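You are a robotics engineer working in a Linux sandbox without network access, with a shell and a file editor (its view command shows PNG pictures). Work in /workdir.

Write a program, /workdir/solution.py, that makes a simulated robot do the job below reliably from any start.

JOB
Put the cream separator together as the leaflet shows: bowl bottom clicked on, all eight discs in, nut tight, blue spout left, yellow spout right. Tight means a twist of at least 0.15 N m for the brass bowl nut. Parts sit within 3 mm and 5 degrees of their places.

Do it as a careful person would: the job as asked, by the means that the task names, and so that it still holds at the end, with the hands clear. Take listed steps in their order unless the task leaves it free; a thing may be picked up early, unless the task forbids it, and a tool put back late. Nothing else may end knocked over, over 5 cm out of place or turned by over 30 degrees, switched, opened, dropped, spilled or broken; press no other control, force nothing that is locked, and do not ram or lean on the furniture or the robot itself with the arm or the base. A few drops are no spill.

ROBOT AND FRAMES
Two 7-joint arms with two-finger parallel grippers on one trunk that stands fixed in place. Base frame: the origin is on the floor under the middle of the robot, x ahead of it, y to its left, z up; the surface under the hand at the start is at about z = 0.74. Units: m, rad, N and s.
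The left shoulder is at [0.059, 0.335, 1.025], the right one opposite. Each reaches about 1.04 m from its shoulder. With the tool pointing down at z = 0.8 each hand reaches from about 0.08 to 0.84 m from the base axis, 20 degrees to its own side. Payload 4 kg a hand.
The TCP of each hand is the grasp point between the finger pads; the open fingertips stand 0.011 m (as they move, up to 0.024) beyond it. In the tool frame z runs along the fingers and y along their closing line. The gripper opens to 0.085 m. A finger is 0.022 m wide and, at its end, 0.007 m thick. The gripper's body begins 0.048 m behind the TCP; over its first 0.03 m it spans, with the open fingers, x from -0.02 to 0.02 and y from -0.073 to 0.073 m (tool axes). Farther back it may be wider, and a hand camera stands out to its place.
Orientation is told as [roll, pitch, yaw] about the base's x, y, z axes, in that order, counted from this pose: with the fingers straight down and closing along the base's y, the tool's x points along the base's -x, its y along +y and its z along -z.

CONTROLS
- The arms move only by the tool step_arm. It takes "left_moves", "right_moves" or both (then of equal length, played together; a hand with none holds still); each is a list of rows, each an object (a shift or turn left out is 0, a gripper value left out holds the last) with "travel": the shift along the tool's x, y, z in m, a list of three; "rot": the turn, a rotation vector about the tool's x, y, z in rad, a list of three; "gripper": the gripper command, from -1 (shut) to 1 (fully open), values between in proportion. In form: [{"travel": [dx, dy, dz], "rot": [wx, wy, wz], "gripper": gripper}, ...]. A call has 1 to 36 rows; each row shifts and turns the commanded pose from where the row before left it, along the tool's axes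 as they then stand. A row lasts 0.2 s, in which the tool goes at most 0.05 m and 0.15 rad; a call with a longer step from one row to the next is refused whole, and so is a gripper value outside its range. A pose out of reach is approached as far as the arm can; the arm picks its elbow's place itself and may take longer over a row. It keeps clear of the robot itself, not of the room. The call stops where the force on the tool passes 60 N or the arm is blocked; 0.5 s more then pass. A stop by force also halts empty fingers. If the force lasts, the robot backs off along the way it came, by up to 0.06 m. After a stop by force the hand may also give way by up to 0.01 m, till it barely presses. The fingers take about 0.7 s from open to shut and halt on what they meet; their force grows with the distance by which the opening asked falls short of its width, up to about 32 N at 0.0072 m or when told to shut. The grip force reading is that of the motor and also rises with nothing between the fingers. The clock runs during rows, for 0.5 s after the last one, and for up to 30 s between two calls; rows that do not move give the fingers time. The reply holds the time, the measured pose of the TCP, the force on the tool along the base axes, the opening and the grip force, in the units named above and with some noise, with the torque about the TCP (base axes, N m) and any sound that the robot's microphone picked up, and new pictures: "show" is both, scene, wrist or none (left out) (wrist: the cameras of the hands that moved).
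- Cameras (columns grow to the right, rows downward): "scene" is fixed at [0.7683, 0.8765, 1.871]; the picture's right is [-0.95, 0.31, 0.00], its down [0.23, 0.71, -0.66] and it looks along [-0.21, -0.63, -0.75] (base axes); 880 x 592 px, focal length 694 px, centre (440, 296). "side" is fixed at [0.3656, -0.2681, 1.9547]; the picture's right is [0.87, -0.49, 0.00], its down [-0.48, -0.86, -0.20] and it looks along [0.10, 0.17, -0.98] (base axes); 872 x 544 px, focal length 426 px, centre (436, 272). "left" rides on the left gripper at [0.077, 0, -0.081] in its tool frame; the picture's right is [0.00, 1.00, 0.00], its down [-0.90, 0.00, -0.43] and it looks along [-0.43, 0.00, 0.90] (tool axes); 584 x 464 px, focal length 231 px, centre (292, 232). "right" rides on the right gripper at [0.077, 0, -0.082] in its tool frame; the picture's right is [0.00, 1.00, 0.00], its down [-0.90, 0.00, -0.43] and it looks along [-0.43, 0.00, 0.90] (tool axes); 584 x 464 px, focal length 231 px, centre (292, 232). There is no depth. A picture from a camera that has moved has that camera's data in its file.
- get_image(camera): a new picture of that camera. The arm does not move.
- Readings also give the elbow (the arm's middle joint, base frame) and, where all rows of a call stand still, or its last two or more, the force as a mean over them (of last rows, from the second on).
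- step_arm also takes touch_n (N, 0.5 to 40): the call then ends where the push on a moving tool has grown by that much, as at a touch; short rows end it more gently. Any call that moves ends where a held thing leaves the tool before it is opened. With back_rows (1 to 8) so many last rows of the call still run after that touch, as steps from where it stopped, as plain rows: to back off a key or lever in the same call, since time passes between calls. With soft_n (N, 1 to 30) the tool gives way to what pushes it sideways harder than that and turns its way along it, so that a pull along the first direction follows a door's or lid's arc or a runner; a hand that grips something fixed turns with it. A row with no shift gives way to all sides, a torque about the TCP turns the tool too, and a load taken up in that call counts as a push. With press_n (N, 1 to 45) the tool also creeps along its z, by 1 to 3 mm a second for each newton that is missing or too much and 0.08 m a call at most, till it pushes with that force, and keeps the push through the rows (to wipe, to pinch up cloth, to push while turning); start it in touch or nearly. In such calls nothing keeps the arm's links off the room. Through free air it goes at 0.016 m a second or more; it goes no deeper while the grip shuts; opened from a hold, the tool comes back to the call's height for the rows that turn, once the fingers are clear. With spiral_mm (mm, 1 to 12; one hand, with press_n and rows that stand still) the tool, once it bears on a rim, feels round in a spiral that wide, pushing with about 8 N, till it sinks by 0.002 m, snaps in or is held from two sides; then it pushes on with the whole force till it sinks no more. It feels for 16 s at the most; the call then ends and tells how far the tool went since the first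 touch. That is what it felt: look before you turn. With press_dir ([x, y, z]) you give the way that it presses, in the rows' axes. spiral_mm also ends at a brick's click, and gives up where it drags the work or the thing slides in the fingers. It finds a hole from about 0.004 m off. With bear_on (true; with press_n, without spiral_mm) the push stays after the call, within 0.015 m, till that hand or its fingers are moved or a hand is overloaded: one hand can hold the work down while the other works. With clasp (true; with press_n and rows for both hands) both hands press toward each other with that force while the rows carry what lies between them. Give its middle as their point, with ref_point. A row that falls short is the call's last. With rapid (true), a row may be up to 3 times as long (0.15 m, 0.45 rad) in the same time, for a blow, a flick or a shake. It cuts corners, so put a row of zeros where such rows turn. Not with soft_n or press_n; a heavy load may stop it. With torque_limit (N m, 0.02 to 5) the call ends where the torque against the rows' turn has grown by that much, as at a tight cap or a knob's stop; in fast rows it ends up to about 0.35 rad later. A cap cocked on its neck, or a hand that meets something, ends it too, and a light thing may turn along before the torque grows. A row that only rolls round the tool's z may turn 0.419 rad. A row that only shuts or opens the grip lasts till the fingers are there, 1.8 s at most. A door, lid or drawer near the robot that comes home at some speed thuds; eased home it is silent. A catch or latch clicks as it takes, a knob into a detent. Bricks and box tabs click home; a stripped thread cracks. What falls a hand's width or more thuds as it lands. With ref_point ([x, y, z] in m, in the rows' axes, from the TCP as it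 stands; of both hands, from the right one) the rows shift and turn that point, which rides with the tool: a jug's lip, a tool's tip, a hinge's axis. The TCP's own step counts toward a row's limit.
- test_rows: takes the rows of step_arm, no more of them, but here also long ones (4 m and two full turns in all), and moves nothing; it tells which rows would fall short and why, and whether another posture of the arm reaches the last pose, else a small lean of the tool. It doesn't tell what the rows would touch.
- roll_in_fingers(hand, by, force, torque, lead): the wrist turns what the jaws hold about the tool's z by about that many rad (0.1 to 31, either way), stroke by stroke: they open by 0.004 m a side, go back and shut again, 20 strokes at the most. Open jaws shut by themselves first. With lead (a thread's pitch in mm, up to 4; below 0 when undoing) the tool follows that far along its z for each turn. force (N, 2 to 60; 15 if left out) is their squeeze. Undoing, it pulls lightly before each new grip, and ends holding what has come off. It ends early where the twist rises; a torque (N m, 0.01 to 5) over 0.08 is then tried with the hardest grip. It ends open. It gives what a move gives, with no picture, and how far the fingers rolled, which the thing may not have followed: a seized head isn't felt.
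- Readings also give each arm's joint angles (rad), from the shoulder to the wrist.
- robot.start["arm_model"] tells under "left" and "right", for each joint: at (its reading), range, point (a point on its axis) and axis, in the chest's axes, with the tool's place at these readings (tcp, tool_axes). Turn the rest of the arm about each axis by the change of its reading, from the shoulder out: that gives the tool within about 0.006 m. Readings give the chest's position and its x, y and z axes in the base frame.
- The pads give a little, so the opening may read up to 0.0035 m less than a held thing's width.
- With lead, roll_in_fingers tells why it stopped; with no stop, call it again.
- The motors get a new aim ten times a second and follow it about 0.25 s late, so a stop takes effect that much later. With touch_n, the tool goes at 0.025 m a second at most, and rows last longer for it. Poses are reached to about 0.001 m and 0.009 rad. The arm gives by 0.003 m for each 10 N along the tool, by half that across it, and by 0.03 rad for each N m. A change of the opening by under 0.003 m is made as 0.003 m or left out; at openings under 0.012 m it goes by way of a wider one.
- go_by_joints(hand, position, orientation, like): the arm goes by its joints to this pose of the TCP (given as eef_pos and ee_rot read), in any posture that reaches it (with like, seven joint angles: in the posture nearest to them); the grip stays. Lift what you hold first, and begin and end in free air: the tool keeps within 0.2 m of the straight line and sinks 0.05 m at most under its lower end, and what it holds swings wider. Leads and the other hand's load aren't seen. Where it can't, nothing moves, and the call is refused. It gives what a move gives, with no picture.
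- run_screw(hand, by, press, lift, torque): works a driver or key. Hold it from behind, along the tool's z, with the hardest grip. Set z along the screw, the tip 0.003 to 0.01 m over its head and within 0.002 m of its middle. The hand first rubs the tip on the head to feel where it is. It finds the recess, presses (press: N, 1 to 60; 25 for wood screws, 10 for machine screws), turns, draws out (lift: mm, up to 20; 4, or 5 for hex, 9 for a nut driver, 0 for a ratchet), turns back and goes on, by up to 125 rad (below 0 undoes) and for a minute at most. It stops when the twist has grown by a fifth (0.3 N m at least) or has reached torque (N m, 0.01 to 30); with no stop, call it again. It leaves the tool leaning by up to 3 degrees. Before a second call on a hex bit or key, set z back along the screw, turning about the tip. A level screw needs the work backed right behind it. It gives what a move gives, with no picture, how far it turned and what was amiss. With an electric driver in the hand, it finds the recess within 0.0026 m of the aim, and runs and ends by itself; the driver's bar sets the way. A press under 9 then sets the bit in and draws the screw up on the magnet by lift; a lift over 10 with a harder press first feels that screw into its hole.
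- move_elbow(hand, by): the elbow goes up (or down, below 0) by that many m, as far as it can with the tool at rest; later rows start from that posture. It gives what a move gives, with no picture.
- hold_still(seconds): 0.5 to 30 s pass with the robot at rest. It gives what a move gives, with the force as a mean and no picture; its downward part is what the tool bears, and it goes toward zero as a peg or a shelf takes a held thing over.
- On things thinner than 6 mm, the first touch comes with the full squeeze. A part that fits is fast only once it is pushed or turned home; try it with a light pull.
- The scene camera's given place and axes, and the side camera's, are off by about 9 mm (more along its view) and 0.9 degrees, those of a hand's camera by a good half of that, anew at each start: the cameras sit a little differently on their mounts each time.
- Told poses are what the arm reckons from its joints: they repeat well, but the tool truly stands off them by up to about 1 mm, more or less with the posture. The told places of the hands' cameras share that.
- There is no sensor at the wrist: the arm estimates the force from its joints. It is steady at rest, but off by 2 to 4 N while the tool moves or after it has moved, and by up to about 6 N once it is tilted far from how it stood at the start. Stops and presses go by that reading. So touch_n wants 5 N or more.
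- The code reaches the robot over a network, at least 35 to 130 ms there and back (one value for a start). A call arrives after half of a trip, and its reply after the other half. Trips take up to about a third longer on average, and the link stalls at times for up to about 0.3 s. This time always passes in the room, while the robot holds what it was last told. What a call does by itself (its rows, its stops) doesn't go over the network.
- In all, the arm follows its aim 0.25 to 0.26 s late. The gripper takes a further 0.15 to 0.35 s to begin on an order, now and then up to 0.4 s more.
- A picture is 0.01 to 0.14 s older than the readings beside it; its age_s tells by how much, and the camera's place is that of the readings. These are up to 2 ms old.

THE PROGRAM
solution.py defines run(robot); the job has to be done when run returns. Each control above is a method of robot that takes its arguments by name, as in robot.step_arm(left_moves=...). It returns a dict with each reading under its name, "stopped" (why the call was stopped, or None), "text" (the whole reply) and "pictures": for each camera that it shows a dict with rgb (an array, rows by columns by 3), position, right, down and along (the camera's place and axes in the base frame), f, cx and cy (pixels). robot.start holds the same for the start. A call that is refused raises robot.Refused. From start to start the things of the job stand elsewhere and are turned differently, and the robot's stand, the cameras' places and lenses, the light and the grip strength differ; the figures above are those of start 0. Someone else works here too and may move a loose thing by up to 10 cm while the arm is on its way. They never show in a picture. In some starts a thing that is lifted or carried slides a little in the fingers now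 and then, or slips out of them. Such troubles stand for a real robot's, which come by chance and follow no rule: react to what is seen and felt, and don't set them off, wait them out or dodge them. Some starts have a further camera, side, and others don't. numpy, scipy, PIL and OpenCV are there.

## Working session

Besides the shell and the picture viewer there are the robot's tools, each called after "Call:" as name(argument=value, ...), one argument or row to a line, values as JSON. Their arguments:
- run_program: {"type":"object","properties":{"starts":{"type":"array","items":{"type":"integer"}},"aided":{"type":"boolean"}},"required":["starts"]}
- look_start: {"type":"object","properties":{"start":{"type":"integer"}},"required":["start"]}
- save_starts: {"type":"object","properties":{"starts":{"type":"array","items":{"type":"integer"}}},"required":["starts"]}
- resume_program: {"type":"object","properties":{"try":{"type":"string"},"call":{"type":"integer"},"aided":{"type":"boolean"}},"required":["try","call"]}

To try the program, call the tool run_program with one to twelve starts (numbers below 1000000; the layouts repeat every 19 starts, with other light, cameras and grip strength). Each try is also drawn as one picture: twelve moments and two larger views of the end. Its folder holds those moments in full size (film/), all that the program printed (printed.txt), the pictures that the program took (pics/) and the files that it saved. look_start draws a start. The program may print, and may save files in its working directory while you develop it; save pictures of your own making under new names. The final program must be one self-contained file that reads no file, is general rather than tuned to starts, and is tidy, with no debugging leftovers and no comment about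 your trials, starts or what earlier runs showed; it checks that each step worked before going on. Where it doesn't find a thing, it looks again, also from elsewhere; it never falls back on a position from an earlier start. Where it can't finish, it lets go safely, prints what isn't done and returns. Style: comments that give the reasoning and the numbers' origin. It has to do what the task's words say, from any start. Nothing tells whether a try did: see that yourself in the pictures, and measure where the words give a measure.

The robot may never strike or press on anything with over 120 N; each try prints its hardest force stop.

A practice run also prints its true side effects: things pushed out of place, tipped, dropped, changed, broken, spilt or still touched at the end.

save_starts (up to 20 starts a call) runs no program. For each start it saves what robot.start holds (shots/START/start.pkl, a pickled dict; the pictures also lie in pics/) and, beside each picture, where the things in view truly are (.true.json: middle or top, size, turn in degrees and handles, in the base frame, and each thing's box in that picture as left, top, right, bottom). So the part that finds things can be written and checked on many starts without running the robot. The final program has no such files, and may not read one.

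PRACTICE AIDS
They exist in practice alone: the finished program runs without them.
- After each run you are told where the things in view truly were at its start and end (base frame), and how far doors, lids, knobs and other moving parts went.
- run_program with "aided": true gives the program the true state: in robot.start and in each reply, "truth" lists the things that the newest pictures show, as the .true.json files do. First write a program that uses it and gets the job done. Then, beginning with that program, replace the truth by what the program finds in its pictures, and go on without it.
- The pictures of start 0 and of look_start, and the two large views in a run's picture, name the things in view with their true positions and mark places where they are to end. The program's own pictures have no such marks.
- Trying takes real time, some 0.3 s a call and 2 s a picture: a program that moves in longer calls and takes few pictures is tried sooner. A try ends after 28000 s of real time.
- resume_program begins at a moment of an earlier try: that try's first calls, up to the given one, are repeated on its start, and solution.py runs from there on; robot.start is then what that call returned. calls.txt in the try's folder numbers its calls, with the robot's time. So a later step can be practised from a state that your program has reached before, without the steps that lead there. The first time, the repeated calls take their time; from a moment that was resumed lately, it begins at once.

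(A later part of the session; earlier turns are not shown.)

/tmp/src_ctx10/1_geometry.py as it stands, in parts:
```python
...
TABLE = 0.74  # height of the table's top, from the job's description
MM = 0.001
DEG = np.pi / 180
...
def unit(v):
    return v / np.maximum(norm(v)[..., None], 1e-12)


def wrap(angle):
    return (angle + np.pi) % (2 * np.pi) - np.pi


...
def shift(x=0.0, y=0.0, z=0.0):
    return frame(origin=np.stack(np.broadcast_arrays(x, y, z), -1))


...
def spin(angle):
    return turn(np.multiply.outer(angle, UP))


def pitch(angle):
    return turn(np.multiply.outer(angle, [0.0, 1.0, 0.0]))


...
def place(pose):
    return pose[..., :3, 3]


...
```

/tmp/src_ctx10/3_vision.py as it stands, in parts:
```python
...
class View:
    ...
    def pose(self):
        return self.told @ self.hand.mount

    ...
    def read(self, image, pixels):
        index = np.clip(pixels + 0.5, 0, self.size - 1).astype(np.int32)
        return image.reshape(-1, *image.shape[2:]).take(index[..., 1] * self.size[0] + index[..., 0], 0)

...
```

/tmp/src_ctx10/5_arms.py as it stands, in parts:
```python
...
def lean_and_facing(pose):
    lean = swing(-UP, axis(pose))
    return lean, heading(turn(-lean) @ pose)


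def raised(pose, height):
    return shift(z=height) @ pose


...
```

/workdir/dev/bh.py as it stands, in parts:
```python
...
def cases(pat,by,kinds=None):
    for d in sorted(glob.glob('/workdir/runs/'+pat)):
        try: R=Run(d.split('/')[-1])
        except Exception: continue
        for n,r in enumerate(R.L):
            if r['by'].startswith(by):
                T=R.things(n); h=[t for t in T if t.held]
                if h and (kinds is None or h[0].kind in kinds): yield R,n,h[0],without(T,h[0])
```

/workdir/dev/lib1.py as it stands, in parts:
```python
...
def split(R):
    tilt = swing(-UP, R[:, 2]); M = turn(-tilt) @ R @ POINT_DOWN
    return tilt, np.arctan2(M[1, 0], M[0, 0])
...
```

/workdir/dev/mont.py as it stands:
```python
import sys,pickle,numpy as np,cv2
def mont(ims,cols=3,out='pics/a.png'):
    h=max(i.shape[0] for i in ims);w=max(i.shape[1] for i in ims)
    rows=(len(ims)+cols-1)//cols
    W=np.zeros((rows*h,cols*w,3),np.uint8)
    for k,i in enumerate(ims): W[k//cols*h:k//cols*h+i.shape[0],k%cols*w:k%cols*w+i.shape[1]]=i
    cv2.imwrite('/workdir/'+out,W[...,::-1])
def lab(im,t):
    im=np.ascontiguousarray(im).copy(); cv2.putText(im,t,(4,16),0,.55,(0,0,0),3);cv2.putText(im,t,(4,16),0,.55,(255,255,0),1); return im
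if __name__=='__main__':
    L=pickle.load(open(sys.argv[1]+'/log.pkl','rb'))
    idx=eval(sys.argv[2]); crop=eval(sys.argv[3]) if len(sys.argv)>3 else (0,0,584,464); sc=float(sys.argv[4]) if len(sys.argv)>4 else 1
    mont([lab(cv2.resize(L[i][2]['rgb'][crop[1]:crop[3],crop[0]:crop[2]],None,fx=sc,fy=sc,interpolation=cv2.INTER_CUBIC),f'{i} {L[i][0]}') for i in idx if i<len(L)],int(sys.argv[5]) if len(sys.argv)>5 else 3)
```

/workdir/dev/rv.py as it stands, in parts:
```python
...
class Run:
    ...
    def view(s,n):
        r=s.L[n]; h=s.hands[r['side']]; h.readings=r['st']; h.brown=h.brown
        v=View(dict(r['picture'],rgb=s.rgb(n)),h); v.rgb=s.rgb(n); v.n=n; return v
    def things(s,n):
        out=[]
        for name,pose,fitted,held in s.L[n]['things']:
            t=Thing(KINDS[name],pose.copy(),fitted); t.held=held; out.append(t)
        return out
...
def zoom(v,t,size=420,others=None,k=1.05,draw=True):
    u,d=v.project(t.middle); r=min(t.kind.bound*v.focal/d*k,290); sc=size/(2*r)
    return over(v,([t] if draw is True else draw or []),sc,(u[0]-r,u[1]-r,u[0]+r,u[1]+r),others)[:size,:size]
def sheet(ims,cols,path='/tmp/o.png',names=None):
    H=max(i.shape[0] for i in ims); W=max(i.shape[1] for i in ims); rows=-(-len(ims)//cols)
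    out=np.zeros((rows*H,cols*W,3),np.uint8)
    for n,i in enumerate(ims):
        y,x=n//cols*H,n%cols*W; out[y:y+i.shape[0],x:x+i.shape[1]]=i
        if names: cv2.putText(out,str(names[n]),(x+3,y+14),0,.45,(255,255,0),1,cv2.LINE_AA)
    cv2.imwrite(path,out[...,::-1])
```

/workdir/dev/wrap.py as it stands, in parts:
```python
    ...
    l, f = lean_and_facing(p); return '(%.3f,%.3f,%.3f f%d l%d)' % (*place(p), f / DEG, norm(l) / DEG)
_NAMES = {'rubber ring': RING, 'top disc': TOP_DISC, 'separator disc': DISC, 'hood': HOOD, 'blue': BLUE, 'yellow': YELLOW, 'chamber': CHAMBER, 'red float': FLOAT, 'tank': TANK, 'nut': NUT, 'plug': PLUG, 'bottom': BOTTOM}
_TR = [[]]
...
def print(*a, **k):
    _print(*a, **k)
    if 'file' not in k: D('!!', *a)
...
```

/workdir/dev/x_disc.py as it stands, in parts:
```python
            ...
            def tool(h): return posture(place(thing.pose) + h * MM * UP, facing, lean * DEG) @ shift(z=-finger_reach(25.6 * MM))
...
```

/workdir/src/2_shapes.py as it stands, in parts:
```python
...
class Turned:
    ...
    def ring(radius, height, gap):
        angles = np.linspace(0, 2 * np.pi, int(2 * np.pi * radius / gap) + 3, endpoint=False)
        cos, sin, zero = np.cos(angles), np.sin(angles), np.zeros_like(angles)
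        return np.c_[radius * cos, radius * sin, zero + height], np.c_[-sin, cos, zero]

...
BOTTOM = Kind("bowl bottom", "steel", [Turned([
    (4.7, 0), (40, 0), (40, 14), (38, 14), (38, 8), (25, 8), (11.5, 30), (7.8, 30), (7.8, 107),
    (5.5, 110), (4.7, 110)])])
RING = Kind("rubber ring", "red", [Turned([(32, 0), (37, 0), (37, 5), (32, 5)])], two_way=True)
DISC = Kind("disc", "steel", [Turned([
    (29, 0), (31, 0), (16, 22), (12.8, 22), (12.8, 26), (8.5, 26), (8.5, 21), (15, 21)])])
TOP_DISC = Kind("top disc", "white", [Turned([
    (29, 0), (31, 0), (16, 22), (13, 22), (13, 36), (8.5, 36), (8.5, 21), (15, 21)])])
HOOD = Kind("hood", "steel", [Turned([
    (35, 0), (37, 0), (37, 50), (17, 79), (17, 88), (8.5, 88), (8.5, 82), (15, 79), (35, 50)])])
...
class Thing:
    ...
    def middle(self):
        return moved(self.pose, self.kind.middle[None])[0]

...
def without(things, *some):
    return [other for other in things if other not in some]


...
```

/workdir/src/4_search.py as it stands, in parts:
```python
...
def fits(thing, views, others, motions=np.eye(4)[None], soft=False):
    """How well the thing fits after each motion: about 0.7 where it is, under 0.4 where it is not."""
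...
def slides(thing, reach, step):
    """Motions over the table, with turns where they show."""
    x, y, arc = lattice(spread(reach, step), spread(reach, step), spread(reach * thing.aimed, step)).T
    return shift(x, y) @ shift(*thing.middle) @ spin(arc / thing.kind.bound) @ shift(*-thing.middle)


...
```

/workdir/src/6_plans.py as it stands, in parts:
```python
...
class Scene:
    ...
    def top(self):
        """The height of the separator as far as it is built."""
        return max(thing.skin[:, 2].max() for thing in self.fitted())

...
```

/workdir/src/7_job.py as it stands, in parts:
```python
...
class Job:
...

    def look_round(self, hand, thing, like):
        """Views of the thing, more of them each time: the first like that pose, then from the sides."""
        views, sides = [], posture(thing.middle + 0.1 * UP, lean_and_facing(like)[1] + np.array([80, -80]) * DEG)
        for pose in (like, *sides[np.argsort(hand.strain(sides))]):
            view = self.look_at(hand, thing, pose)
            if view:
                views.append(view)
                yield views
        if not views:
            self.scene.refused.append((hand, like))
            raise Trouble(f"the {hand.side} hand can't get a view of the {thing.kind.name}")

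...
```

```bash
cd /workdir; cat > dev/t60.py <<'E'
from rv import *
import multiprocessing as mp
def job(d):
    R=Run(d.split('/')[-1]); out=[]; n=0; L=R.L
    while n<len(L):
        if 'check' in L[n]['by'] or (L[n]['by'].startswith('look_at<look_round') and n and ('insert' in L[n-1]['by'])):
            T=R.things(n); f=[t for t in T if t.fitted]; top=max(f,key=lambda t:t.pose[2,3])
            if top.kind in (DISC,TOP_DISC) and not any(t.kind is HOOD for t in f) and n+1<len(L) and 'look_round' in L[n+1]['by']:
                vs=[R.view(n),R.view(n+1)]; others=[t for t in T if not(t.fitted and t.kind in(DISC,TOP_DISC))]
                sc=[]
                for dz in (-6,0,6):
                    t=replace(top,pose=raised(top.pose,dz*MM))
                    sc.append(fits(t,vs,others,slides(t,1.5*MM,.3*MM)).max())
                tz=max([t['centre'][2] for t in L[n]['truth'] if 'disc' in t['name'] and abs(t['centre'][0]-top.middle[0])<.01 and abs(t['centre'][1]-top.middle[1])<.01] or [0])
                out.append('%s v%d %s seat %.0f true %+.0f  %.2f %.2f %.2f'%(d[-12:],n,top.kind.name[:3],(top.pose[2,3]-TABLE)/MM,(tz-top.middle[2])/MM,*sc))
                n+=1
        n+=1
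    return out
with mp.Pool(4) as p:
    for o in p.map(job,sorted(glob.glob('/workdir/runs/030*'))): print('\n'.join(o))
E
nproc; cd dev; time python t60.py > /tmp/t60.out 2>&1; cat /tmp/t60.out | cut -c5- | head -120
```

```text
2
start105 v36 dis seat 77 true +5  0.58 0.51 0.55
start105 v56 dis seat 83 true +5  0.47 0.55 0.58
start105 v65 dis seat 83 true +4  0.52 0.56 0.63
start105 v79 dis seat 83 true +4  0.40 0.55 0.64
start105 v88 dis seat 83 true +4  0.39 0.51 0.60
start105 v97 dis seat 83 true +4  0.51 0.58 0.66
start106 v36 dis seat 77 true +1  0.54 0.55 0.68
start106 v46 dis seat 83 true +0  0.72 0.76 0.70
start106 v54 dis seat 89 true +0  0.69 0.75 0.67
start106 v61 dis seat 95 true +0  0.71 0.75 0.69
start106 v68 dis seat 101 true +0  0.66 0.71 0.68
start106 v75 dis seat 107 true +0  0.58 0.64 0.61
start106 v82 dis seat 113 true +0  0.59 0.67 0.63
start106 v89 dis seat 119 true +0  0.60 0.62 0.55
start106 v96 top seat 125 true -1  0.69 0.76 0.70
start107 v36 dis seat 77 true +0  0.66 0.76 0.77
start107 v45 dis seat 83 true +0  0.73 0.79 0.76
start107 v52 dis seat 89 true +0  0.70 0.77 0.72
start107 v59 dis seat 95 true +0  0.68 0.75 0.67
start107 v72 dis seat 101 true +0  0.58 0.62 0.56
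start107 v79 dis seat 107 true +0  0.56 0.64 0.55
start107 v86 dis seat 113 true +0  0.54 0.66 0.56
start107 v93 dis seat 119 true +0  0.54 0.63 0.50
start107 v100 top seat 125 true -1  0.70 0.77 0.61
start108 v40 dis seat 77 true +1  0.57 0.69 0.75
start108 v50 dis seat 83 true +0  0.58 0.78 0.72
start108 v58 dis seat 89 true +0  0.57 0.75 0.70
start108 v71 dis seat 95 true +0  0.59 0.67 0.58
start108 v79 dis seat 101 true +0  0.59 0.71 0.63
start108 v88 dis seat 107 true +0  0.55 0.62 0.53
start108 v101 dis seat 113 true +0  0.51 0.69 0.59
start108 v108 dis seat 119 true +0  0.54 0.65 0.51
start108 v115 top seat 125 true -1  0.70 0.81 0.68
start109 v47 dis seat 77 true +0  0.53 0.71 0.67
start109 v56 dis seat 83 true +0  0.63 0.73 0.64
start109 v63 dis seat 89 true +0  0.64 0.77 0.67
start109 v69 dis seat 95 true -6  0.81 0.77 0.64
start109 v76 dis seat 101 true -6  0.78 0.72 0.64
start109 v83 dis seat 107 true -6  0.68 0.66 0.54
start109 v90 dis seat 113 true -6  0.71 0.68 0.57
start109 v101 dis seat 119 true -6  0.69 0.62 0.51
start109 v108 top seat 125 true -6  0.78 0.68 0.55
start110 v36 dis seat 77 true +1  0.60 0.63 0.74
start110 v45 dis seat 83 true +0  0.58 0.75 0.65
start110 v52 dis seat 89 true +0  0.71 0.77 0.70
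start110 v59 dis seat 95 true +0  0.59 0.70 0.62
start110 v66 dis seat 101 true +0  0.48 0.63 0.57
start110 v73 dis seat 107 true +0  0.52 0.69 0.54
start110 v80 dis seat 113 true +0  0.55 0.68 0.54
start110 v93 dis seat 119 true +0  0.51 0.67 0.48
start110 v100 top seat 125 true -1  0.68 0.79 0.64
start111 v44 dis seat 77 true +0  0.59 0.73 0.75
start111 v53 dis seat 83 true +0  0.72 0.76 0.71
start111 v60 dis seat 89 true +0  0.66 0.71 0.67
start111 v67 dis seat 95 true +0  0.71 0.74 0.70
start111 v75 dis seat 101 true +0  0.61 0.66 0.61
start111 v82 dis seat 107 true +0  0.56 0.63 0.54
start111 v89 dis seat 113 true +0  0.64 0.68 0.67
start111 v96 dis seat 119 true +0  0.62 0.65 0.62
start111 v103 top seat 125 true -1  0.72 0.77 0.74
start112 v47 dis seat 77 true +1  0.55 0.60 0.73
start112 v59 dis seat 83 true +0  0.62 0.73 0.69
start112 v66 dis seat 89 true +0  0.65 0.74 0.67
start112 v73 dis seat 95 true +0  0.69 0.74 0.67
start112 v80 dis seat 101 true +0  0.56 0.66 0.63
start112 v87 dis seat 107 true +0  0.58 0.66 0.61
start112 v94 dis seat 113 true +0  0.61 0.69 0.61
start112 v101 dis seat 119 true +0  0.56 0.67 0.55
start112 v108 top seat 125 true -1  0.72 0.78 0.67
start113 v35 dis seat 77 true +0  0.62 0.77 0.78
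start113 v44 dis seat 83 true +0  0.73 0.78 0.75
start113 v51 dis seat 89 true +0  0.66 0.76 0.68
start113 v58 dis seat 95 true +0  0.72 0.77 0.73
start113 v65 dis seat 101 true +0  0.63 0.73 0.67
start113 v72 dis seat 107 true +0  0.60 0.71 0.63
start113 v79 dis seat 113 true +0  0.62 0.69 0.61
start113 v86 dis seat 119 true +0  0.57 0.67 0.58
start113 v98 top seat 125 true -1  0.76 0.80 0.73

start115 v36 dis seat 77 true +1  0.59 0.68 0.78
start115 v45 dis seat 83 true +0  0.65 0.78 0.72
start115 v57 dis seat 89 true +0  0.64 0.76 0.70
start115 v64 dis seat 95 true +0  0.65 0.75 0.71
start115 v71 dis seat 101 true +0  0.56 0.65 0.64
start115 v79 dis seat 107 true +0  0.56 0.64 0.58
start115 v86 dis seat 113 true +0  0.66 0.71 0.67
start115 v98 top seat 125 true -6  0.77 0.74 0.59
start118 v35 dis seat 77 true +0  0.68 0.74 0.75
start118 v44 dis seat 83 true +0  0.63 0.77 0.65
start118 v51 dis seat 89 true +0  0.68 0.78 0.67
start118 v58 dis seat 95 true +0  0.60 0.74 0.64
start118 v65 dis seat 101 true +0  0.56 0.68 0.58
start118 v72 dis seat 107 true +0  0.56 0.69 0.54
start118 v79 dis seat 113 true +0  0.55 0.71 0.52
start118 v86 dis seat 119 true +0  0.55 0.66 0.47
start118 v93 top seat 125 true -1  0.65 0.77 0.56
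real	0m4.895s
user	0m8.232s
sys	0m1.026s
```

```bash
cd /workdir/dev; sed -i 's|t=replace(top,pose=raised(top.pose,dz\*MM))|t=Thing(NECK if top.kind is DISC else top.kind,raised(top.pose,dz*MM))|; s|^def job|NECK=Kind("n","steel",[Turned([(8.5,21),(16.6,21),(16,22),(12.8,22),(12.8,26),(8.5,26)])])\ndef job|; s|runs/030\*|runs/0[23][089]*|' t60.py; sed -i 's|R=Run(d.split(./.)\[-1\]); out|R=Run(d.split("/")[-1]) if glob.glob(d+"/views*") else None\n    if R is None: return []\n    out|; s|runs/0\[23\]\[089\]\*.))|runs/02[89]*'"'"')+glob.glob("/workdir/runs/030*"))|' t60.py; python t60.py > /tmp/t60.out 2>&1; tail -3 /tmp/t60.out; python - <<'E'
import numpy as np
P=[];M=[];S=[]
for l in open('/tmp/t60.out'):
    w=l.split()
    if len(w)<10 or w[2]!='dis' or w[4]=='77': continue
    a,b,c=map(float,w[-3:]); t=float(w[6])
    if abs(t)<2: P.append(b-a); S.append(c-b)
    elif -7<t<-5: M.append(b-a)
print(len(P),np.sort(P)[:12].round(2)); print(np.sort(M).round(2)); print(np.sort(S)[-12:].round(2))
E
```

```text
030_start118 v79 dis seat 113 true +0  0.57 0.69 0.47
030_start118 v86 dis seat 119 true +0  0.56 0.64 0.46
030_start118 v93 top seat 125 true -1  0.65 0.77 0.56
137 [-0.03 -0.03 -0.03 -0.02 -0.02 -0.01 -0.01 -0.01  0.    0.    0.    0.  ]
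[-0.11 -0.1  -0.09 -0.06 -0.06]
[-0.05 -0.04 -0.04 -0.04 -0.04 -0.04 -0.04 -0.03 -0.03 -0.02 -0.01  0.  ]
```

```bash
cd /workdir/dev; sed -i 's|Thing(NECK if top.kind is DISC else top.kind,|Thing(top.kind,|' t60.py; python t60.py > /tmp/t60.out 2>&1; python - <<'E'
import numpy as np
P=[];M=[];S=[]
for l in open('/tmp/t60.out'):
    w=l.split()
    if len(w)<10 or w[2]!='dis' or w[4]=='77': continue
    a,b,c=map(float,w[-3:]); t=float(w[6])
    if abs(t)<2: P.append(b-a); S.append(c-b)
    elif -7<t<-5: M.append(b-a)
print(len(P),np.sort(P)[:12].round(2)); print(np.sort(M).round(2)); print(np.sort(S)[-12:].round(2))
E
cd ..; sed -n 18,110p runs/030_start105/dev.txt | cut -c1-170
```

```text
137 [0.02 0.03 0.03 0.03 0.03 0.04 0.04 0.04 0.04 0.04 0.04 0.04]
[-0.07 -0.06 -0.04 -0.03 -0.02]
[-0.02 -0.02 -0.02 -0.02 -0.02 -0.01 -0.01  0.    0.01  0.01  0.01  0.03]
[191|502]   held left c0.7 (0.530,0.575,0.801 f0 l44) (0.513,0.095,0.846 f-58 l48)  seat
[200|528]   fingers 0.76 v26 err [ 0.4 -0.5 -0.3] tilt 2.4/1 op 4.1 chg [-1.2 -0.3 -0.9] 2.5
[200|528]   host 0.00 moved [0. 0.] at [487.9  69.7]
[209|557]   lower  [ 0.2  0.2 87.5] [-1.4 -1.6  1.5]
[209|558]   fingers 0.73 v27 err [ 0.2 -0.7  0. ] tilt 0.1/3 op 4.1 chg [-0.  -0.1  0. ] 0.1
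[209|558]   host 0.52 moved [0.2 0.5] at [488.1  70.2]
[214|574]   lower  [ 0.5 -0.4 78.4] [-2.  -1.9  5.3]
[214|576]   fingers 0.72 v28 err [ 0.3 -0.  -0.5] tilt 2.6/5 op 4.1 chg [-0.8 -0.1 -1.3] 2.7
[220|595]   check1 0.85 v29 off [-0.1  0.7  1.5] axis [-0.1  0.7] tilt 0.4  seat err [ 0.1 -0.8 -3.5] tilt 0.0/6
[228|612]   UNFOLD left [ 0.6  0.6  2.   1.7  2.6 -1.7 -1.8]
[228|613]   CANNOT left (0.448,0.054,0.903 f21 l14) (0.448,0.054,0.903 f21 l14) left hand would fall short: row 13 (row 13: joint 6, 7 at its end (1 is at the shoulder); 
[228|615]   CANNOT left (0.487,0.070,0.969 f21 l0) (0.487,0.070,0.969 f21 l0) left hand would fall short: row 13 (row 13: joint 6, 7 at its end (1 is at the shoulder); sh
[233|625]   check2 0.88 v30 off [-0.2  0.8  2.4] axis [-0.2  0.8] tilt 1.2  seat err [ 0.1 -0.8 -3.5] tilt 0.0/6
[253|666]   UNFOLD left [-0.5  0.   0.2  1.6 -0.   1.5  0.6]
[253|667] DISC left c0.2 (0.399,0.131,0.785 f0 l0) (0.488,0.070,0.872 f-59 l0)  seat
[257|676]   inspect v31 0.69 err [ 0.1  0.1 -0. ] tilt 0.0/0 
[270|716]   fingers 0.61 v33 err [-0.1  0.6  0.1] tilt 0.2/0 op 24.0 chg [0.2 0.  0.3] 0.1
[270|718]   held left c0.2 (0.399,0.131,0.819 f0 l0) (0.488,0.070,0.873 f-60 l0)  seat
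[275|741]   fingers 0.73 v34 err [-0.2  0.5  0.1] tilt 0.7/0 op 24.0 chg [-0.  -0.1  0.1] 0.8
[275|741]   host 0.71 moved [-0.   0.1] at [488.1  70.3]
[286|777]   lower  [-0.1 -0.1 87.3] [-0.5  0.5  0.9]
[286|779]   fingers 0.65 v35 err [ 0.3 -0.   0.3] tilt 0.4/1 op 24.0 chg [0.2 0.1 0.1] 0.3
[292|795]   host 0.69 moved [ 1.2 -1.9] at [489.3  68.4]
[292|795]   check1 0.58 v36 off [-1.4  2.  11. ] axis [-1.4  2. ] tilt 4.2  seat err [ 2.3 -0.6 -5. ] tilt 0.0/9
[296|805]   host 0.67 moved [-1.2  1.8] at [488.   70.2]
[296|805]   check2 0.67 v37 off [-0.6 -0.5 11. ] axis [-0.6 -0.5] tilt 6.0  seat err [ 1.   1.2 -5. ] tilt 0.0/9
[303|825]   host 0.84 moved [ 0.2 -0.1] at [488.2  70. ]
[303|826]   check3 0.73 v38 off [-0.4 -0.2 12.4] axis [-0.4 -0.2] tilt 6.2  seat err [ 1.2  1.  -5. ] tilt 0.0/9
[303|826]   HANG low side 0 err [ 1.2  1.  -5. ] tilt 0.0/9
[329|907]   STIR err [ 1.2  1.  -5. ] tilt 0.0/9
[332|913]   host 0.77 moved [0.1 0.2] at [488.3  70.2]
[332|913]   check1 0.66 v39 off [-0.7 -0.3  8.8] axis [-0.7 -0.3] tilt 5.2  seat err [ 1.3  0.2 -5. ] tilt 0.0/7
[336|921]   host 0.82 moved [-0.1 -0.1] at [488.2  70.1]
[336|921]   check2 0.73 v40 off [-0.8 -0.1  8.1] axis [-0.8 -0.1] tilt 5.8  seat err [ 1.2  0.1 -5. ] tilt 0.0/7
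[343|937]   host 0.81 moved [-0.1  0.1] at [488.   70.2]
[343|937]   check3 0.72 v41 off [-0.7 -0.2  7.7] axis [-0.7 -0.2] tilt 5.9  seat err [ 1.   0.2 -5. ] tilt 0.0/7
[343|937]   HANG low side -30 err [ 1.   0.2 -5. ] tilt 0.0/7
[366|1020]   STIR err [ 1.   0.2 -5. ] tilt 0.0/7
[368|1027]   host 0.82 moved [0.2 0.2] at [488.2  70.4]
[368|1027]   check1 0.66 v42 off [-0.6 -0.6  8.7] axis [-0.6 -0.6] tilt 5.9  seat err [ 1.2  0.4 -5. ] tilt 0.0/7
[372|1038]   host 0.86 moved [-0.  0.] at [488.2  70.4]
[372|1038]   check2 0.73 v43 off [-0.7 -0.3  8.2] axis [-0.7 -0.3] tilt 6.2  seat err [ 1.2  0.4 -5. ] tilt 0.0/7
[380|1057]   host 0.87 moved [-0.  0.] at [488.2  70.4]
[380|1057]   check3 0.71 v44 off [-0.7 -0.5  7.6] axis [-0.7 -0.5] tilt 6.4  seat err [ 1.2  0.4 -5. ] tilt 0.0/7
[380|1058]   HANG low side -30 err [ 1.2  0.4 -5. ] tilt 0.0/7
[404|1145]   STIR err [ 1.2  0.4 -5. ] tilt 0.0/7
[408|1154]   host 0.83 moved [-0.1 -0.1] at [488.1  70.3]
[408|1154]   check1 0.67 v45 off [-0.5 -0.5  9. ] axis [-0.5 -0.5] tilt 5.6  seat err [ 1.1  0.3 -5. ] tilt 0.0/8
[412|1165]   host 0.83 moved [-0.2  0.2] at [487.9  70.5]
[412|1165]   check2 0.71 v46 off [-0.6 -0.5  7.9] axis [-0.6 -0.5] tilt 6.5  seat err [ 0.9  0.5 -5. ] tilt 0.0/8
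[419|1181]   host 0.88 moved [ 0.1 -0. ] at [488.   70.5]
[419|1181]   check3 0.70 v47 off [-0.7 -0.6  7.8] axis [-0.7 -0.6] tilt 6.1  seat err [ 1.   0.5 -5. ] tilt 0.0/8
[419|1181]   HANG low side -30 err [ 1.   0.5 -5. ] tilt 0.0/8
[446|1255]   STIR err [ 1.   0.5 -5. ] tilt 0.0/8
[449|1262]   host 0.83 moved [ 0.1 -0.1] at [488.   70.4]
[449|1262]   check1 0.65 v48 off [-0.6  0.1  9.1] axis [-0.6  0.1] tilt 6.0  seat err [ 1.   0.4 -4. ] tilt 0.0/8
[453|1270]   host 0.83 moved [-0.3  0.1] at [487.8  70.4]
[453|1270]   check2 0.73 v49 off [-0.5  0.3  8.3] axis [-0.5  0.3] tilt 7.0  seat err [ 0.8  0.4 -4. ] tilt 0.0/8
[460|1285]   host 0.84 moved [-0.   0.2] at [487.8  70.6]
[460|1286]   check3 0.72 v50 off [-0.5  0.1  7.8] axis [-0.5  0.1] tilt 6.9  seat err [ 0.8  0.6 -4. ] tilt 0.0/8
[460|1286]   HANG low side -30 err [ 0.8  0.6 -4. ] tilt 0.0/8
[466|1296] DISC right c0.3 (0.293,0.144,0.785 f45 l0) (0.488,0.071,0.872 f15 l0)  seat
[470|1305]   inspect v51 0.66 err [-0.2  0.4 -0. ] tilt 0.0/0 
[486|1342]   fingers 0.73 v53 err [ 0.4 -0.3  0.4] tilt 1.7/0 op 26.0 chg [-0.7  0.7  0.1] 1.4
[486|1343]   held right c0.3 (0.293,0.143,0.820 f44 l0) (0.487,0.071,0.872 f44 l1)  seat
[492|1361]   fingers 0.72 v54 err [-0.1 -0.4 -0.2] tilt 0.1/1 op 26.0 chg [-0.   0.1  0.1] 0.2
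[492|1361]   host 0.57 moved [0.2 0.4] at [488.  71.]
[498|1390]   lower TOUCH [  0.5  -1.1 100.8] [-0.3 -2.4 -0.3]
[502|1412]   lower TOUCH [ 0.4 -1.1 90.1] [-0.9 -0.7  2.6]
[502|1415]   fingers 0.65 v55 err [ 0.1 -0.8 -0.1] tilt 0.6/1 op 26.0 chg [ 0.1  0.1 -0. ] 0.5
[507|1440]   check1 0.65 v56 off [-0.5 -0.4  7.3] axis [-0.5 -0.4] tilt 9.0  seat err [1. 1. 2.] tilt 0.0/8
[512|1459]   check2 0.69 v57 off [-1.  -0.7  6.2] axis [-1.  -0.7] tilt 7.5  seat err [1. 1. 2.] tilt 0.0/8
[520|1485]   check3 0.70 v58 off [-0.8 -0.5  8.3] axis [-0.8 -0.5] tilt 6.9  seat err [1. 1. 2.] tilt 0.0/8
[525|1505] DISC left c1.2 (0.493,0.066,0.876 f-45 l15) (0.492,0.071,0.872 f0 l9)  seat
[533|1534]   inspect v60 0.66 err [-0.  -0.4 -0.1] tilt 7.8/8 PROPPED
[552|1603]   fingers 0.63 v62 err [ 0.3 -0.7 -0.2] tilt 9.6/9 op 26.0 chg [-0.2 -0.   0.2] 2.0
[552|1605]   held left c0.6 (0.494,0.066,0.977 f-45 l16) (0.490,0.069,0.873 f-45 l7)  seat
[555|1615]   fingers 0.66 v63 err [-0.   0.1  0.2] tilt 0.2/1 op 26.0 chg [-0.1 -0.   0.2] 0.3
[555|1616]   host 0.55 moved [-0.1 -1.8] at [487.8  69.2]
[566|1670]   lower  [ 0.  -0.  87.9] [-1.6  1.   6.6]
[566|1673]   fingers 0.58 v64 err [ 0.8 -0.4  0.4] tilt 1.1/2 op 26.0 chg [-0.3 -0.1  0. ] 1.1
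[573|1704]   check1 0.73 v65 off [-0.6  1.7 11. ] axis [-0.6  1.7] tilt 4.4  seat err [ 0.8 -0.8  2. ] tilt 0.0/8
[577|1719]   check2 0.76 v66 off [-0.4  1.5 11.4] axis [-0.4  1.5] tilt 5.0  seat err [ 0.8 -0.8  2. ] tilt 0.0/8
[585|1744]   check3 0.74 v67 off [-0.3  1.4 11.4] axis [-0.3  1.4] tilt 5.3  seat err [ 0.8 -0.8  2. ] tilt 0.0/8
[585|1749] DISC left c0.6 (0.490,0.069,0.879 f-29 l5) (0.488,0.069,0.872 f-59 l0)  seat
[594|1778]   inspect v69 0.67 err [ 1.  -0.5  5.1] tilt 5.6/8 PROPPED
[614|1854] !! disc: the fingers shut to 16 mm, which isn't the disc
[614|1858] DISC left c1.2 (0.489,0.068,0.877 f-59 l5) (0.488,0.069,0.872 f-59 l0)  seat
[620|1879]   inspect v72 0.68 err [ 0.  -0.3  0.4] tilt 8.7/9 PROPPED
[620|1886] DISC left c2.0 (0.498,0.069,0.871 f0 l23) (0.494,0.069,0.872 f0 l15)  seat
[630|1909]   inspect v74 0.73 err [ 0.1 -0.2  1.2] tilt 8.9/9 PROPPED
[645|1970]   fingers 0.63 v76 err [ 1.2 -0.4 -0.3] tilt 10.2/10 op 26.0 chg [ 0.1 -0.   0.6] 1.2
[645|1972]   held left c0.9 (0.498,0.070,0.977 f0 l23) (0.493,0.069,0.873 f0 l13)  seat
```

```bash
cd /workdir/dev; python - <<'E'
from rv import *
R=Run('030*105'); ims=[];names=[]
for n in (27,28,29,30,34,38):
    v=R.view(n); T=R.things(n); b=next(t for t in T if t.kind is BOTTOM); r=next(t for t in T if t.kind is RING)
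    ims.append(zoom(v,r,460,others=T,k=1.6,draw=[b] if n<0 else False)); names.append(n)
    print(n,[ (t['centre'],t.get('tilt')) for t in R.L[n]['truth'] if 'ring' in t['name']], v.eye/MM, b.pose[:3,3]/MM)
sheet(ims,3,names=names)
E
```

```text
27 [([0.488, 0.071, 0.83], 3)] [500.9 108.  964.8] [487.9  69.7 807. ]
28 [([0.488, 0.071, 0.822], 5)] [502.5 108.  955.7] [488.1  70.2 807. ]
29 [([0.488, 0.071, 0.821], 6)] [464.9 103.2 998.5] [488.1  70.2 807. ]
30 [([0.488, 0.071, 0.821], 6)] [ 496.1   67.4 1005.5] [488.1  70.2 807. ]
34 [([0.488, 0.071, 0.821], 6)] [ 500.2   44.5 1057.3] [488.1  70.2 807. ]
38 [([0.487, 0.071, 0.821], 6)] [ 481.2   67.6 1011.5] [488.   70.2 807. ]
```

View /tmp/o.png

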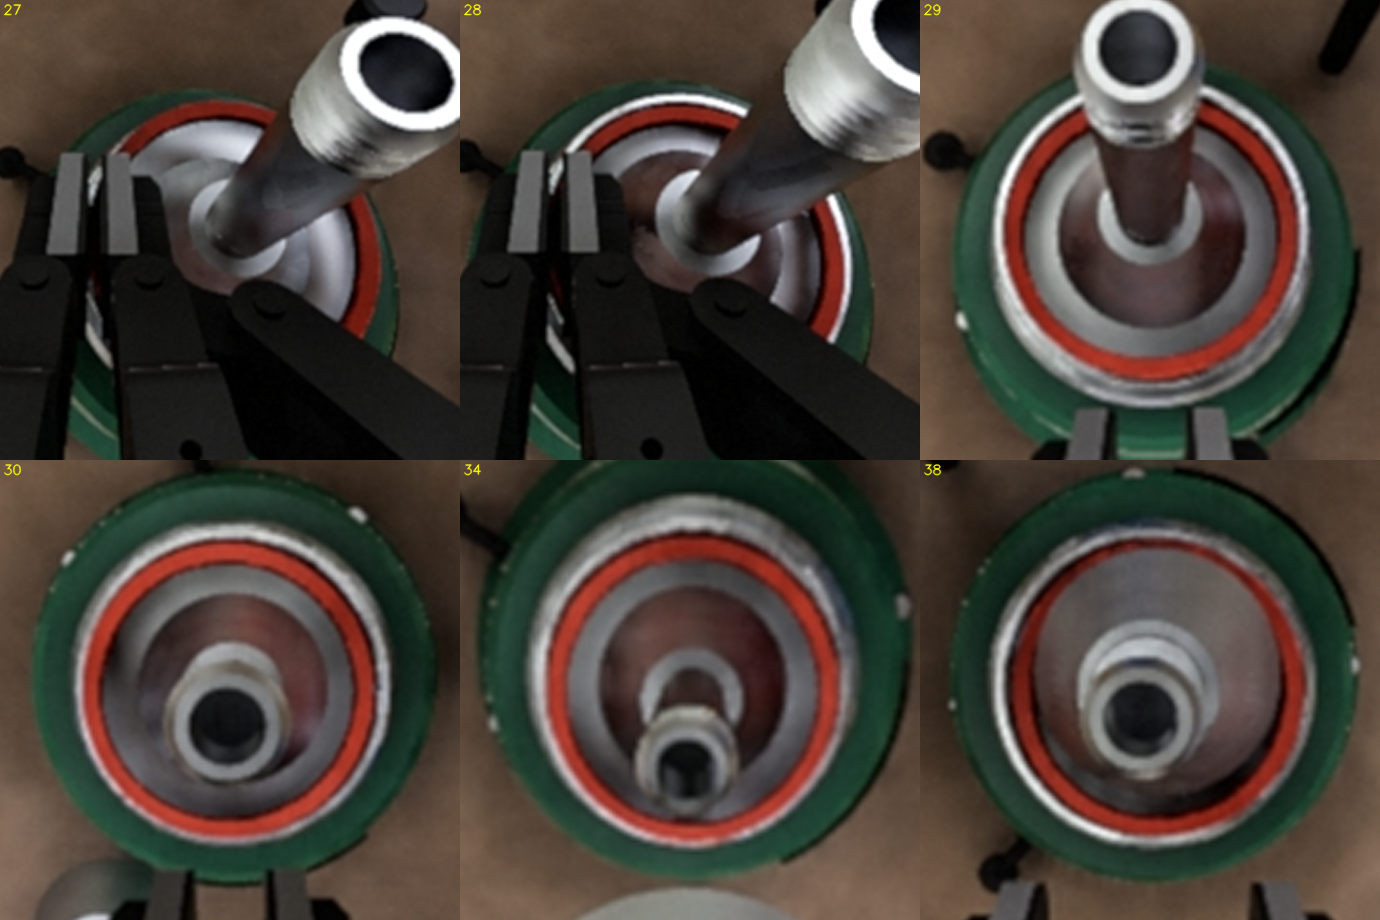

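```bash
cd /workdir; for d in runs/02[6789]* runs/030*; do awk -v d=$(basename $d) '/^\[[0-9|]*\] [A-Z]/{cur=$2} cur=="RUBBER" && /check|NUDGE/{ $1=""; gsub(/axis \[[^]]*\]/,""); gsub(/seat err \[[^]]*\]/,""); s=s "|" $0} END{if(s) print substr(d,1,3) substr(d,10) s}' $d/dev.txt; done | sed 's/off //g; s/tilt 0.0//g; s/tilt/t/g; s/check/c/g; s/  */ /g' | cut -c1-230
```

```text
02879| c1 0.86 v29 [ 0.9 -0. 1.7] t 0.4 /0| c2 0.89 v30 [ 0.4 -0.2 1.9] t 1.7 /0
02880| c1 0.87 v29 [ 0.1 -0.7 2. ] t 0.4 /0| c2 0.89 v30 [ 0.4 -0.1 1.9] t 1.0 /0
02881| c1 0.85 v36 [-0.4 -0.8 0.8] t 0.5 /0| c2 0.89 v37 [-0.4 -0.9 0.8] t 0.4 /0
02882| c1 0.83 v28 [ 0.8 -0.2 0.3] t 0.3 /0| c2 0.88 v29 [ 0.6 -0.1 0.4] t 0.7 /0
02885| c1 0.86 v28 [ 0.2 -0.3 1.5] t 0.4 /0| c2 0.90 v29 [-0. -0.2 1.7] t 0.4 /0
02886| c1 0.51 v31 [-2.2 -1.7 -0.1] t 1.0 /9| c2 0.81 v32 [-6.5 -3.8 6.6] t 0.4 /9| c3 0.84 v33 [-6.2 -3.3 5.5] t 7.4 /9| NUDGE| c1 0.85 v34 [-0. 0.5 1. ] t 1.0 /0| c2 0.89 v35 [-0.5 0.5 0.4] t 0.6 /0
02887| c1 0.82 v29 [ 0.3 -0.9 2.1] t 1.7 /5| c2 0.87 v30 [ 0.1 -0.6 2.8] t 2.1 /5| c3 0.89 v31 [ 0.3 -0.6 2.7] t 2.4 /5| NUDGE| c1 0.80 v32 [-0.3 -0.9 -0.3] t 0.2 /0| c2 0.86 v33 [ 0.2 -0.8 -0.7] t 0.6 /0
02888| c1 0.83 v28 [0.5 0.5 2.1] t 2.6 /5| c2 0.87 v29 [0.5 0.8 2.5] t 2.9 /5| c3 0.88 v30 [0.4 0.6 2.4] t 2.8 /5| NUDGE| c1 0.84 v31 [-0.6 0.8 -0.1] t 0.2 /0| c2 0.88 v32 [-0.5 0.7 -0.3] t 0.3 /0
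02891| c1 0.80 v29 [-0.1 0.2 1.3] t 2.8 /6| c2 0.85 v30 [-0.9 -0.2 3.3] t 5.3 /6| c3 0.86 v31 [-1. 0.5 3.4] t 4.2 /6| NUDGE| c1 0.85 v32 [-0.9 0. 0.4] t 0.2 /0| c2 0.88 v33 [-0.8 -0.3 -0. ] t 0.6 /0
02894| c1 0.87 v33 [0.3 0.5 1.5] t 0.6 /0| c2 0.91 v34 [0.1 0.7 1.7] t 1.1 /0
029100| c1 0.85 v29 [ 0.1 -0.3 1.8] t 0.3 /0| c2 0.88 v30 [-0.5 -0.2 2.3] t 1.1 /0
029101| c1 0.86 v28 [ 0.2 -0. 0.8] t 0.2 /0| c2 0.90 v29 [ 0.2 -0.1 0.9] t 0.3 /0
029102| c1 0.83 v29 [ 0.1 -0. 1.9] t 3.1 /6| c2 0.88 v30 [-0.6 0.3 3.1] t 3.9 /6| c3 0.90 v31 [-0.6 0.3 3.1] t 3.8 /6| NUDGE| c1 0.83 v32 [-0.1 -1.1 0.2] t 0.1 /0| c2 0.88 v33 [-0. -1.1 0.1] t 0.2 /0
029103| c1 0.84 v29 [-0.3 -0.5 0.5] t 0.3 /0| c2 0.88 v30 [-0.3 -0.7 0.6] t 0.7 /0
029104| c1 0.85 v29 [ 0. -0.3 0.9] t 0.3 /0| c2 0.89 v30 [-0.2 -0.2 1.2] t 0.4 /0
02995| c1 0.85 v28 [ 0.1 -0.1 0.6] t 0.1 /0| c2 0.87 v29 [-0.3 -0.1 0.7] t 0.3 /0
02996| c1 0.85 v29 [-0. 0.1 0.5] t 0.6 /0| c2 0.89 v30 [0.1 0.5 0.2] t 1.2 /0
02997| c1 0.84 v33 [-0.2 -0.5 0.5] t 0.2 /0| c2 0.89 v34 [-0.5 -0.3 0.9] t 0.6 /0
02998| c1 0.85 v29 [0.6 0.3 1.4] t 0.4 /0| c2 0.89 v30 [0.7 0.2 1.2] t 0.6 /0
02999| c1 0.84 v28 [ 0.3 -0.2 2.3] t 2.0 /5| c2 0.88 v29 [-0.4 0.2 3.4] t 3.1 /5| c3 0.90 v30 [-0.4 0.4 3.8] t 3.6 /5| NUDGE| c1 0.86 v31 [0.5 0.8 0.9] t 0.4 /0| c2 0.89 v32 [0.8 0.9 0.6] t 0.1 /0
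030105| c1 0.85 v29 [-0.1 0.7 1.5] t 0.4 /6| c2 0.88 v30 [-0.2 0.8 2.4] t 1.2 /6
030106| c1 0.83 v29 [0.8 1.1 0.4] t 0.5 /0| c2 0.89 v30 [0.6 1.2 0.6] t 0.5 /0
030107| c1 0.86 v29 [-0. 0.3 0.6] t 0.5 /0| c2 0.91 v30 [-0.1 0.3 0.7] t 0.3 /0
030108| c1 0.73 v29 [0.3 1.9 0.4] t 3.4 /6| c2 0.81 v30 [0.2 2.5 3.5] t 5.7 /6| c3 0.84 v31 [0.1 2.6 4.5] t 7.9 /6| NUDGE| c1 0.81 v32 [-0.3 0.6 0.4] t 0.9 /0| c2 0.84 v33 [0. 0.7 0.2] t 1.5 /0
030109| c1 0.85 v40 [ 0.1 -0.2 0.8] t 0.4 /0| c2 0.89 v41 [ 0. -0.4 0.9] t 0.3 /0
030110| c1 0.86 v28 [-0.1 -0.4 1.8] t 0.5 /0| c2 0.89 v29 [-0.7 0.1 2.9] t 1.2 /0| c3 0.90 v30 [-0.7 -0.1 2.4] t 1.3 /0
030111| c1 0.85 v29 [0.3 0.3 1.2] t 2.6 /6| c2 0.89 v30 [-0.3 0.7 2.5] t 3.7 /6| c3 0.90 v31 [-0.3 0.5 2.3] t 3.4 /6| NUDGE| c1 0.85 v32 [-0.3 0.2 0.3] t 0.5 /0| c2 0.89 v33 [-0.2 0. 0.3] t 0.4 /0
030112| c1 0.85 v34 [-0.8 0.6 2. ] t 0.3 /5| c2 0.88 v35 [-1. 0.7 3. ] t 1.8 /5| c3 0.90 v36 [-1. 1. 3.3] t 0.6 /5| NUDGE| c1 0.84 v37 [0.2 0.4 1.7] t 1.2 /5| c2 0.89 v38 [-0.3 0.7 2.6] t 2.4 /5| c3 0.91 v39 [-0.2 0.8 2.7] t 2.3 /
030113| c1 0.86 v28 [0.2 0.3 1.4] t 0.5 /0| c2 0.89 v29 [0.5 0.2 0.7] t 0.4 /0
030115| c1 0.84 v28 [-0.3 -0.2 2. ] t 0.8 /5| c2 0.88 v29 [-0.3 -0. 2.3] t 0.7 /5
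030118| c1 0.88 v28 [ 0.1 -0.1 1.6] t 0.4 /0| c2 0.91 v29 [ 0.3 -0.1 1.5] t 0.5 /0
```

```bash
cd /workdir/dev; cat > t61.py <<'E'
from rv import *
import multiprocessing as mp
def job(d):
    if not glob.glob(d+'/views*'): return []
    R=Run(d.split('/')[-1]); L=R.L; out=[]
    for n in range(len(L)-2):
        held=[t for t in L[n]['things'] if t[3]]
        if held and held[0][0]=='rubber ring' and L[n]['by'].startswith('insert') and 'look_round' in L[n+1]['by']:
            v=R.view(n); T=R.things(n+1); ring=next(t for t in T if t.kind is RING); O=without(T,ring)
            tr=lambda k:next((t.get('tilt') for t in L[k]['truth'] if 'ring' in t['name']),None)
            vs=[R.view(n+1),R.view(n+2)]
            fac=lean_and_facing(v.tool)[1]; side=np.arctan2(*(place(v.tool@shift(11*MM,0,24*MM))-ring.middle)[1::-1])
            # hypotheses
            hyp=[ring.pose]+[ring.pose@spin(a*DEG)@shift(-37*MM+1.2*MM)@pitch(-4.8*DEG)@shift(37*MM) for a in range(0,360,30)]
            sc=[]
            for p in hyp:
                t=replace(ring,pose=p); sc.append(np.mean([fits(t,[w],O,slides(ring,1.2*MM,.3*MM)).max() for w in vs]))
            sc=np.array(sc); k=sc[1:].argmax()
            sights=[np.arccos(unit(w.eye-ring.middle)[2])/DEG for w in vs]; between=np.arccos(unit(vs[0].eye-ring.middle)@unit(vs[1].eye-ring.middle))/DEG
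            out.append('%s held %s>%s>%s | flat %.3f hang %+.3f dir-facing %4d finger-facing %4d | sights %d %d between %d'%(d[-12:],tr(n-1),tr(n),tr(n+1),sc[0],sc[1:].max()-sc[0],wrap(k*30*DEG-fac)/DEG,wrap(side-fac)/DEG,*sights,between))
    return out
with mp.Pool(2) as p:
    for o in p.map(job,sorted(glob.glob('/workdir/runs/02[56789]*')+glob.glob('/workdir/runs/030*'))):
        if o: print('\n'.join(o))
E
python t61.py
```

```text
multiprocessing.pool.RemoteTraceback: 
"""
Traceback (most recent call last):
  File "/workdir/dev/t61.py", line 5, in job
    R=Run(d.split('/')[-1]); L=R.L; out=[]
  File "/workdir/dev/rv.py", line 15, in __init__
    assert s.L
           ^^^
AssertionError
"""

The above exception was the direct cause of the following exception:

Traceback (most recent call last):
  File "/workdir/dev/t61.py", line 23, in <module>
    for o in p.map(job,sorted(glob.glob('/workdir/runs/02[56789]*')+glob.glob('/workdir/runs/030*'))):
             ~~~~~^^^^^^^^^^^^^^^^^^^^^^^^^^^^^^^^^^^^^^^^^^^^^^^^^^^^^^^^^^^^^^^^^^^^^^^^^^^^^^^^^^^
AssertionError
```

```bash
cd /workdir/dev; python - <<'E'
s=open('t61.py').read()
s=s.replace("    R=Run(d.split('/')[-1]); L=R.L; out=[]","    try: R=Run(d.split('/')[-1])\n    except Exception: return []\n    L=R.L; out=[]")
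open('t61.py','w').write(s)
E
python t61.py | sort -t'>' -k3,3 | cut -c1-140
```

```text
/029_start95 held 1>1>0 | flat 0.834 hang -0.011 dir-facing -149 finger-facing  -65 | sights 27 11 between 20
/028_start82 held 2>2>0 | flat 0.839 hang +0.008 dir-facing  135 finger-facing   67 | sights 11 3 between 12
030_start110 held 2>3>0 | flat 0.842 hang +0.005 dir-facing -133 finger-facing  -63 | sights 28 4 between 30
029_start100 held 2>1>0 | flat 0.844 hang +0.011 dir-facing -103 finger-facing   67 | sights 27 2 between 27
029_start103 held 3>2>0 | flat 0.844 hang -0.025 dir-facing  -91 finger-facing   63 | sights 30 3 between 31
029_start101 held 2>1>0 | flat 0.848 hang +0.015 dir-facing  166 finger-facing   68 | sights 11 3 between 14
/029_start98 held 1>1>0 | flat 0.852 hang +0.004 dir-facing  106 finger-facing   68 | sights 25 3 between 27
/028_start85 held 1>1>0 | flat 0.853 hang +0.004 dir-facing -105 finger-facing  -67 | sights 25 4 between 25
030_start109 held 1>1>0 | flat 0.853 hang +0.009 dir-facing -150 finger-facing  -66 | sights 26 11 between 20
029_start104 held 0>1>0 | flat 0.853 hang -0.003 dir-facing -135 finger-facing  -67 | sights 26 3 between 25
/029_start97 held 2>2>0 | flat 0.854 hang -0.015 dir-facing  -73 finger-facing  -63 | sights 29 1 between 31
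030_start113 held 1>2>0 | flat 0.856 hang -0.001 dir-facing  134 finger-facing  -66 | sights 25 3 between 25
030_start106 held 2>2>0 | flat 0.856 hang -0.012 dir-facing  134 finger-facing  -68 | sights 26 2 between 25
/028_start79 held 2>2>0 | flat 0.857 hang +0.000 dir-facing   76 finger-facing   67 | sights 22 5 between 23
/028_start81 held 1>1>0 | flat 0.857 hang +0.001 dir-facing -134 finger-facing   67 | sights 25 3 between 24
030_start118 held 1>1>0 | flat 0.861 hang -0.003 dir-facing  104 finger-facing  -60 | sights 26 5 between 25
/029_start96 held 0>1>0 | flat 0.863 hang -0.006 dir-facing  120 finger-facing  -64 | sights 12 2 between 12
/028_start80 held 0>1>0 | flat 0.864 hang -0.003 dir-facing  164 finger-facing  -59 | sights 27 2 between 28
/028_start94 held 1>1>0 | flat 0.865 hang -0.008 dir-facing -165 finger-facing  -64 | sights 27 2 between 26
030_start107 held 3>2>0 | flat 0.866 hang -0.011 dir-facing  133 finger-facing   63 | sights 29 3 between 29
/029_start99 held 3>3>5 | flat 0.820 hang +0.038 dir-facing -133 finger-facing  -62 | sights 28 4 between 29
/028_start87 held 2>1>5 | flat 0.821 hang +0.024 dir-facing  -76 finger-facing  -68 | sights 25 4 between 27
030_start112 held 3>3>5 | flat 0.828 hang +0.026 dir-facing -163 finger-facing  -64 | sights 13 1 between 14
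/028_start88 held 3>1>5 | flat 0.830 hang +0.020 dir-facing  133 finger-facing   63 | sights 30 3 between 29
030_start115 held 1>1>5 | flat 0.843 hang +0.009 dir-facing -149 finger-facing  -65 | sights 13 2 between 12
030_start108 held 6>2>6 | flat 0.744 hang +0.046 dir-facing  132 finger-facing   67 | sights 13 1 between 13
/028_start91 held 2>2>6 | flat 0.773 hang +0.061 dir-facing -103 finger-facing  -63 | sights 31 2 between 33
029_start102 held 2>1>6 | flat 0.820 hang +0.026 dir-facing -164 finger-facing  -64 | sights 32 1 between 33
030_start105 held 3>5>6 | flat 0.835 hang +0.012 dir-facing -152 finger-facing   62 | sights 12 2 between 14
030_start111 held 2>1>6 | flat 0.846 hang +0.011 dir-facing -164 finger-facing  -64 | sights 29 3 between 28
/028_start86 held 7>9>9 | flat 0.639 hang +0.029 dir-facing -119 finger-facing   77 | sights 12 2 between 14
```

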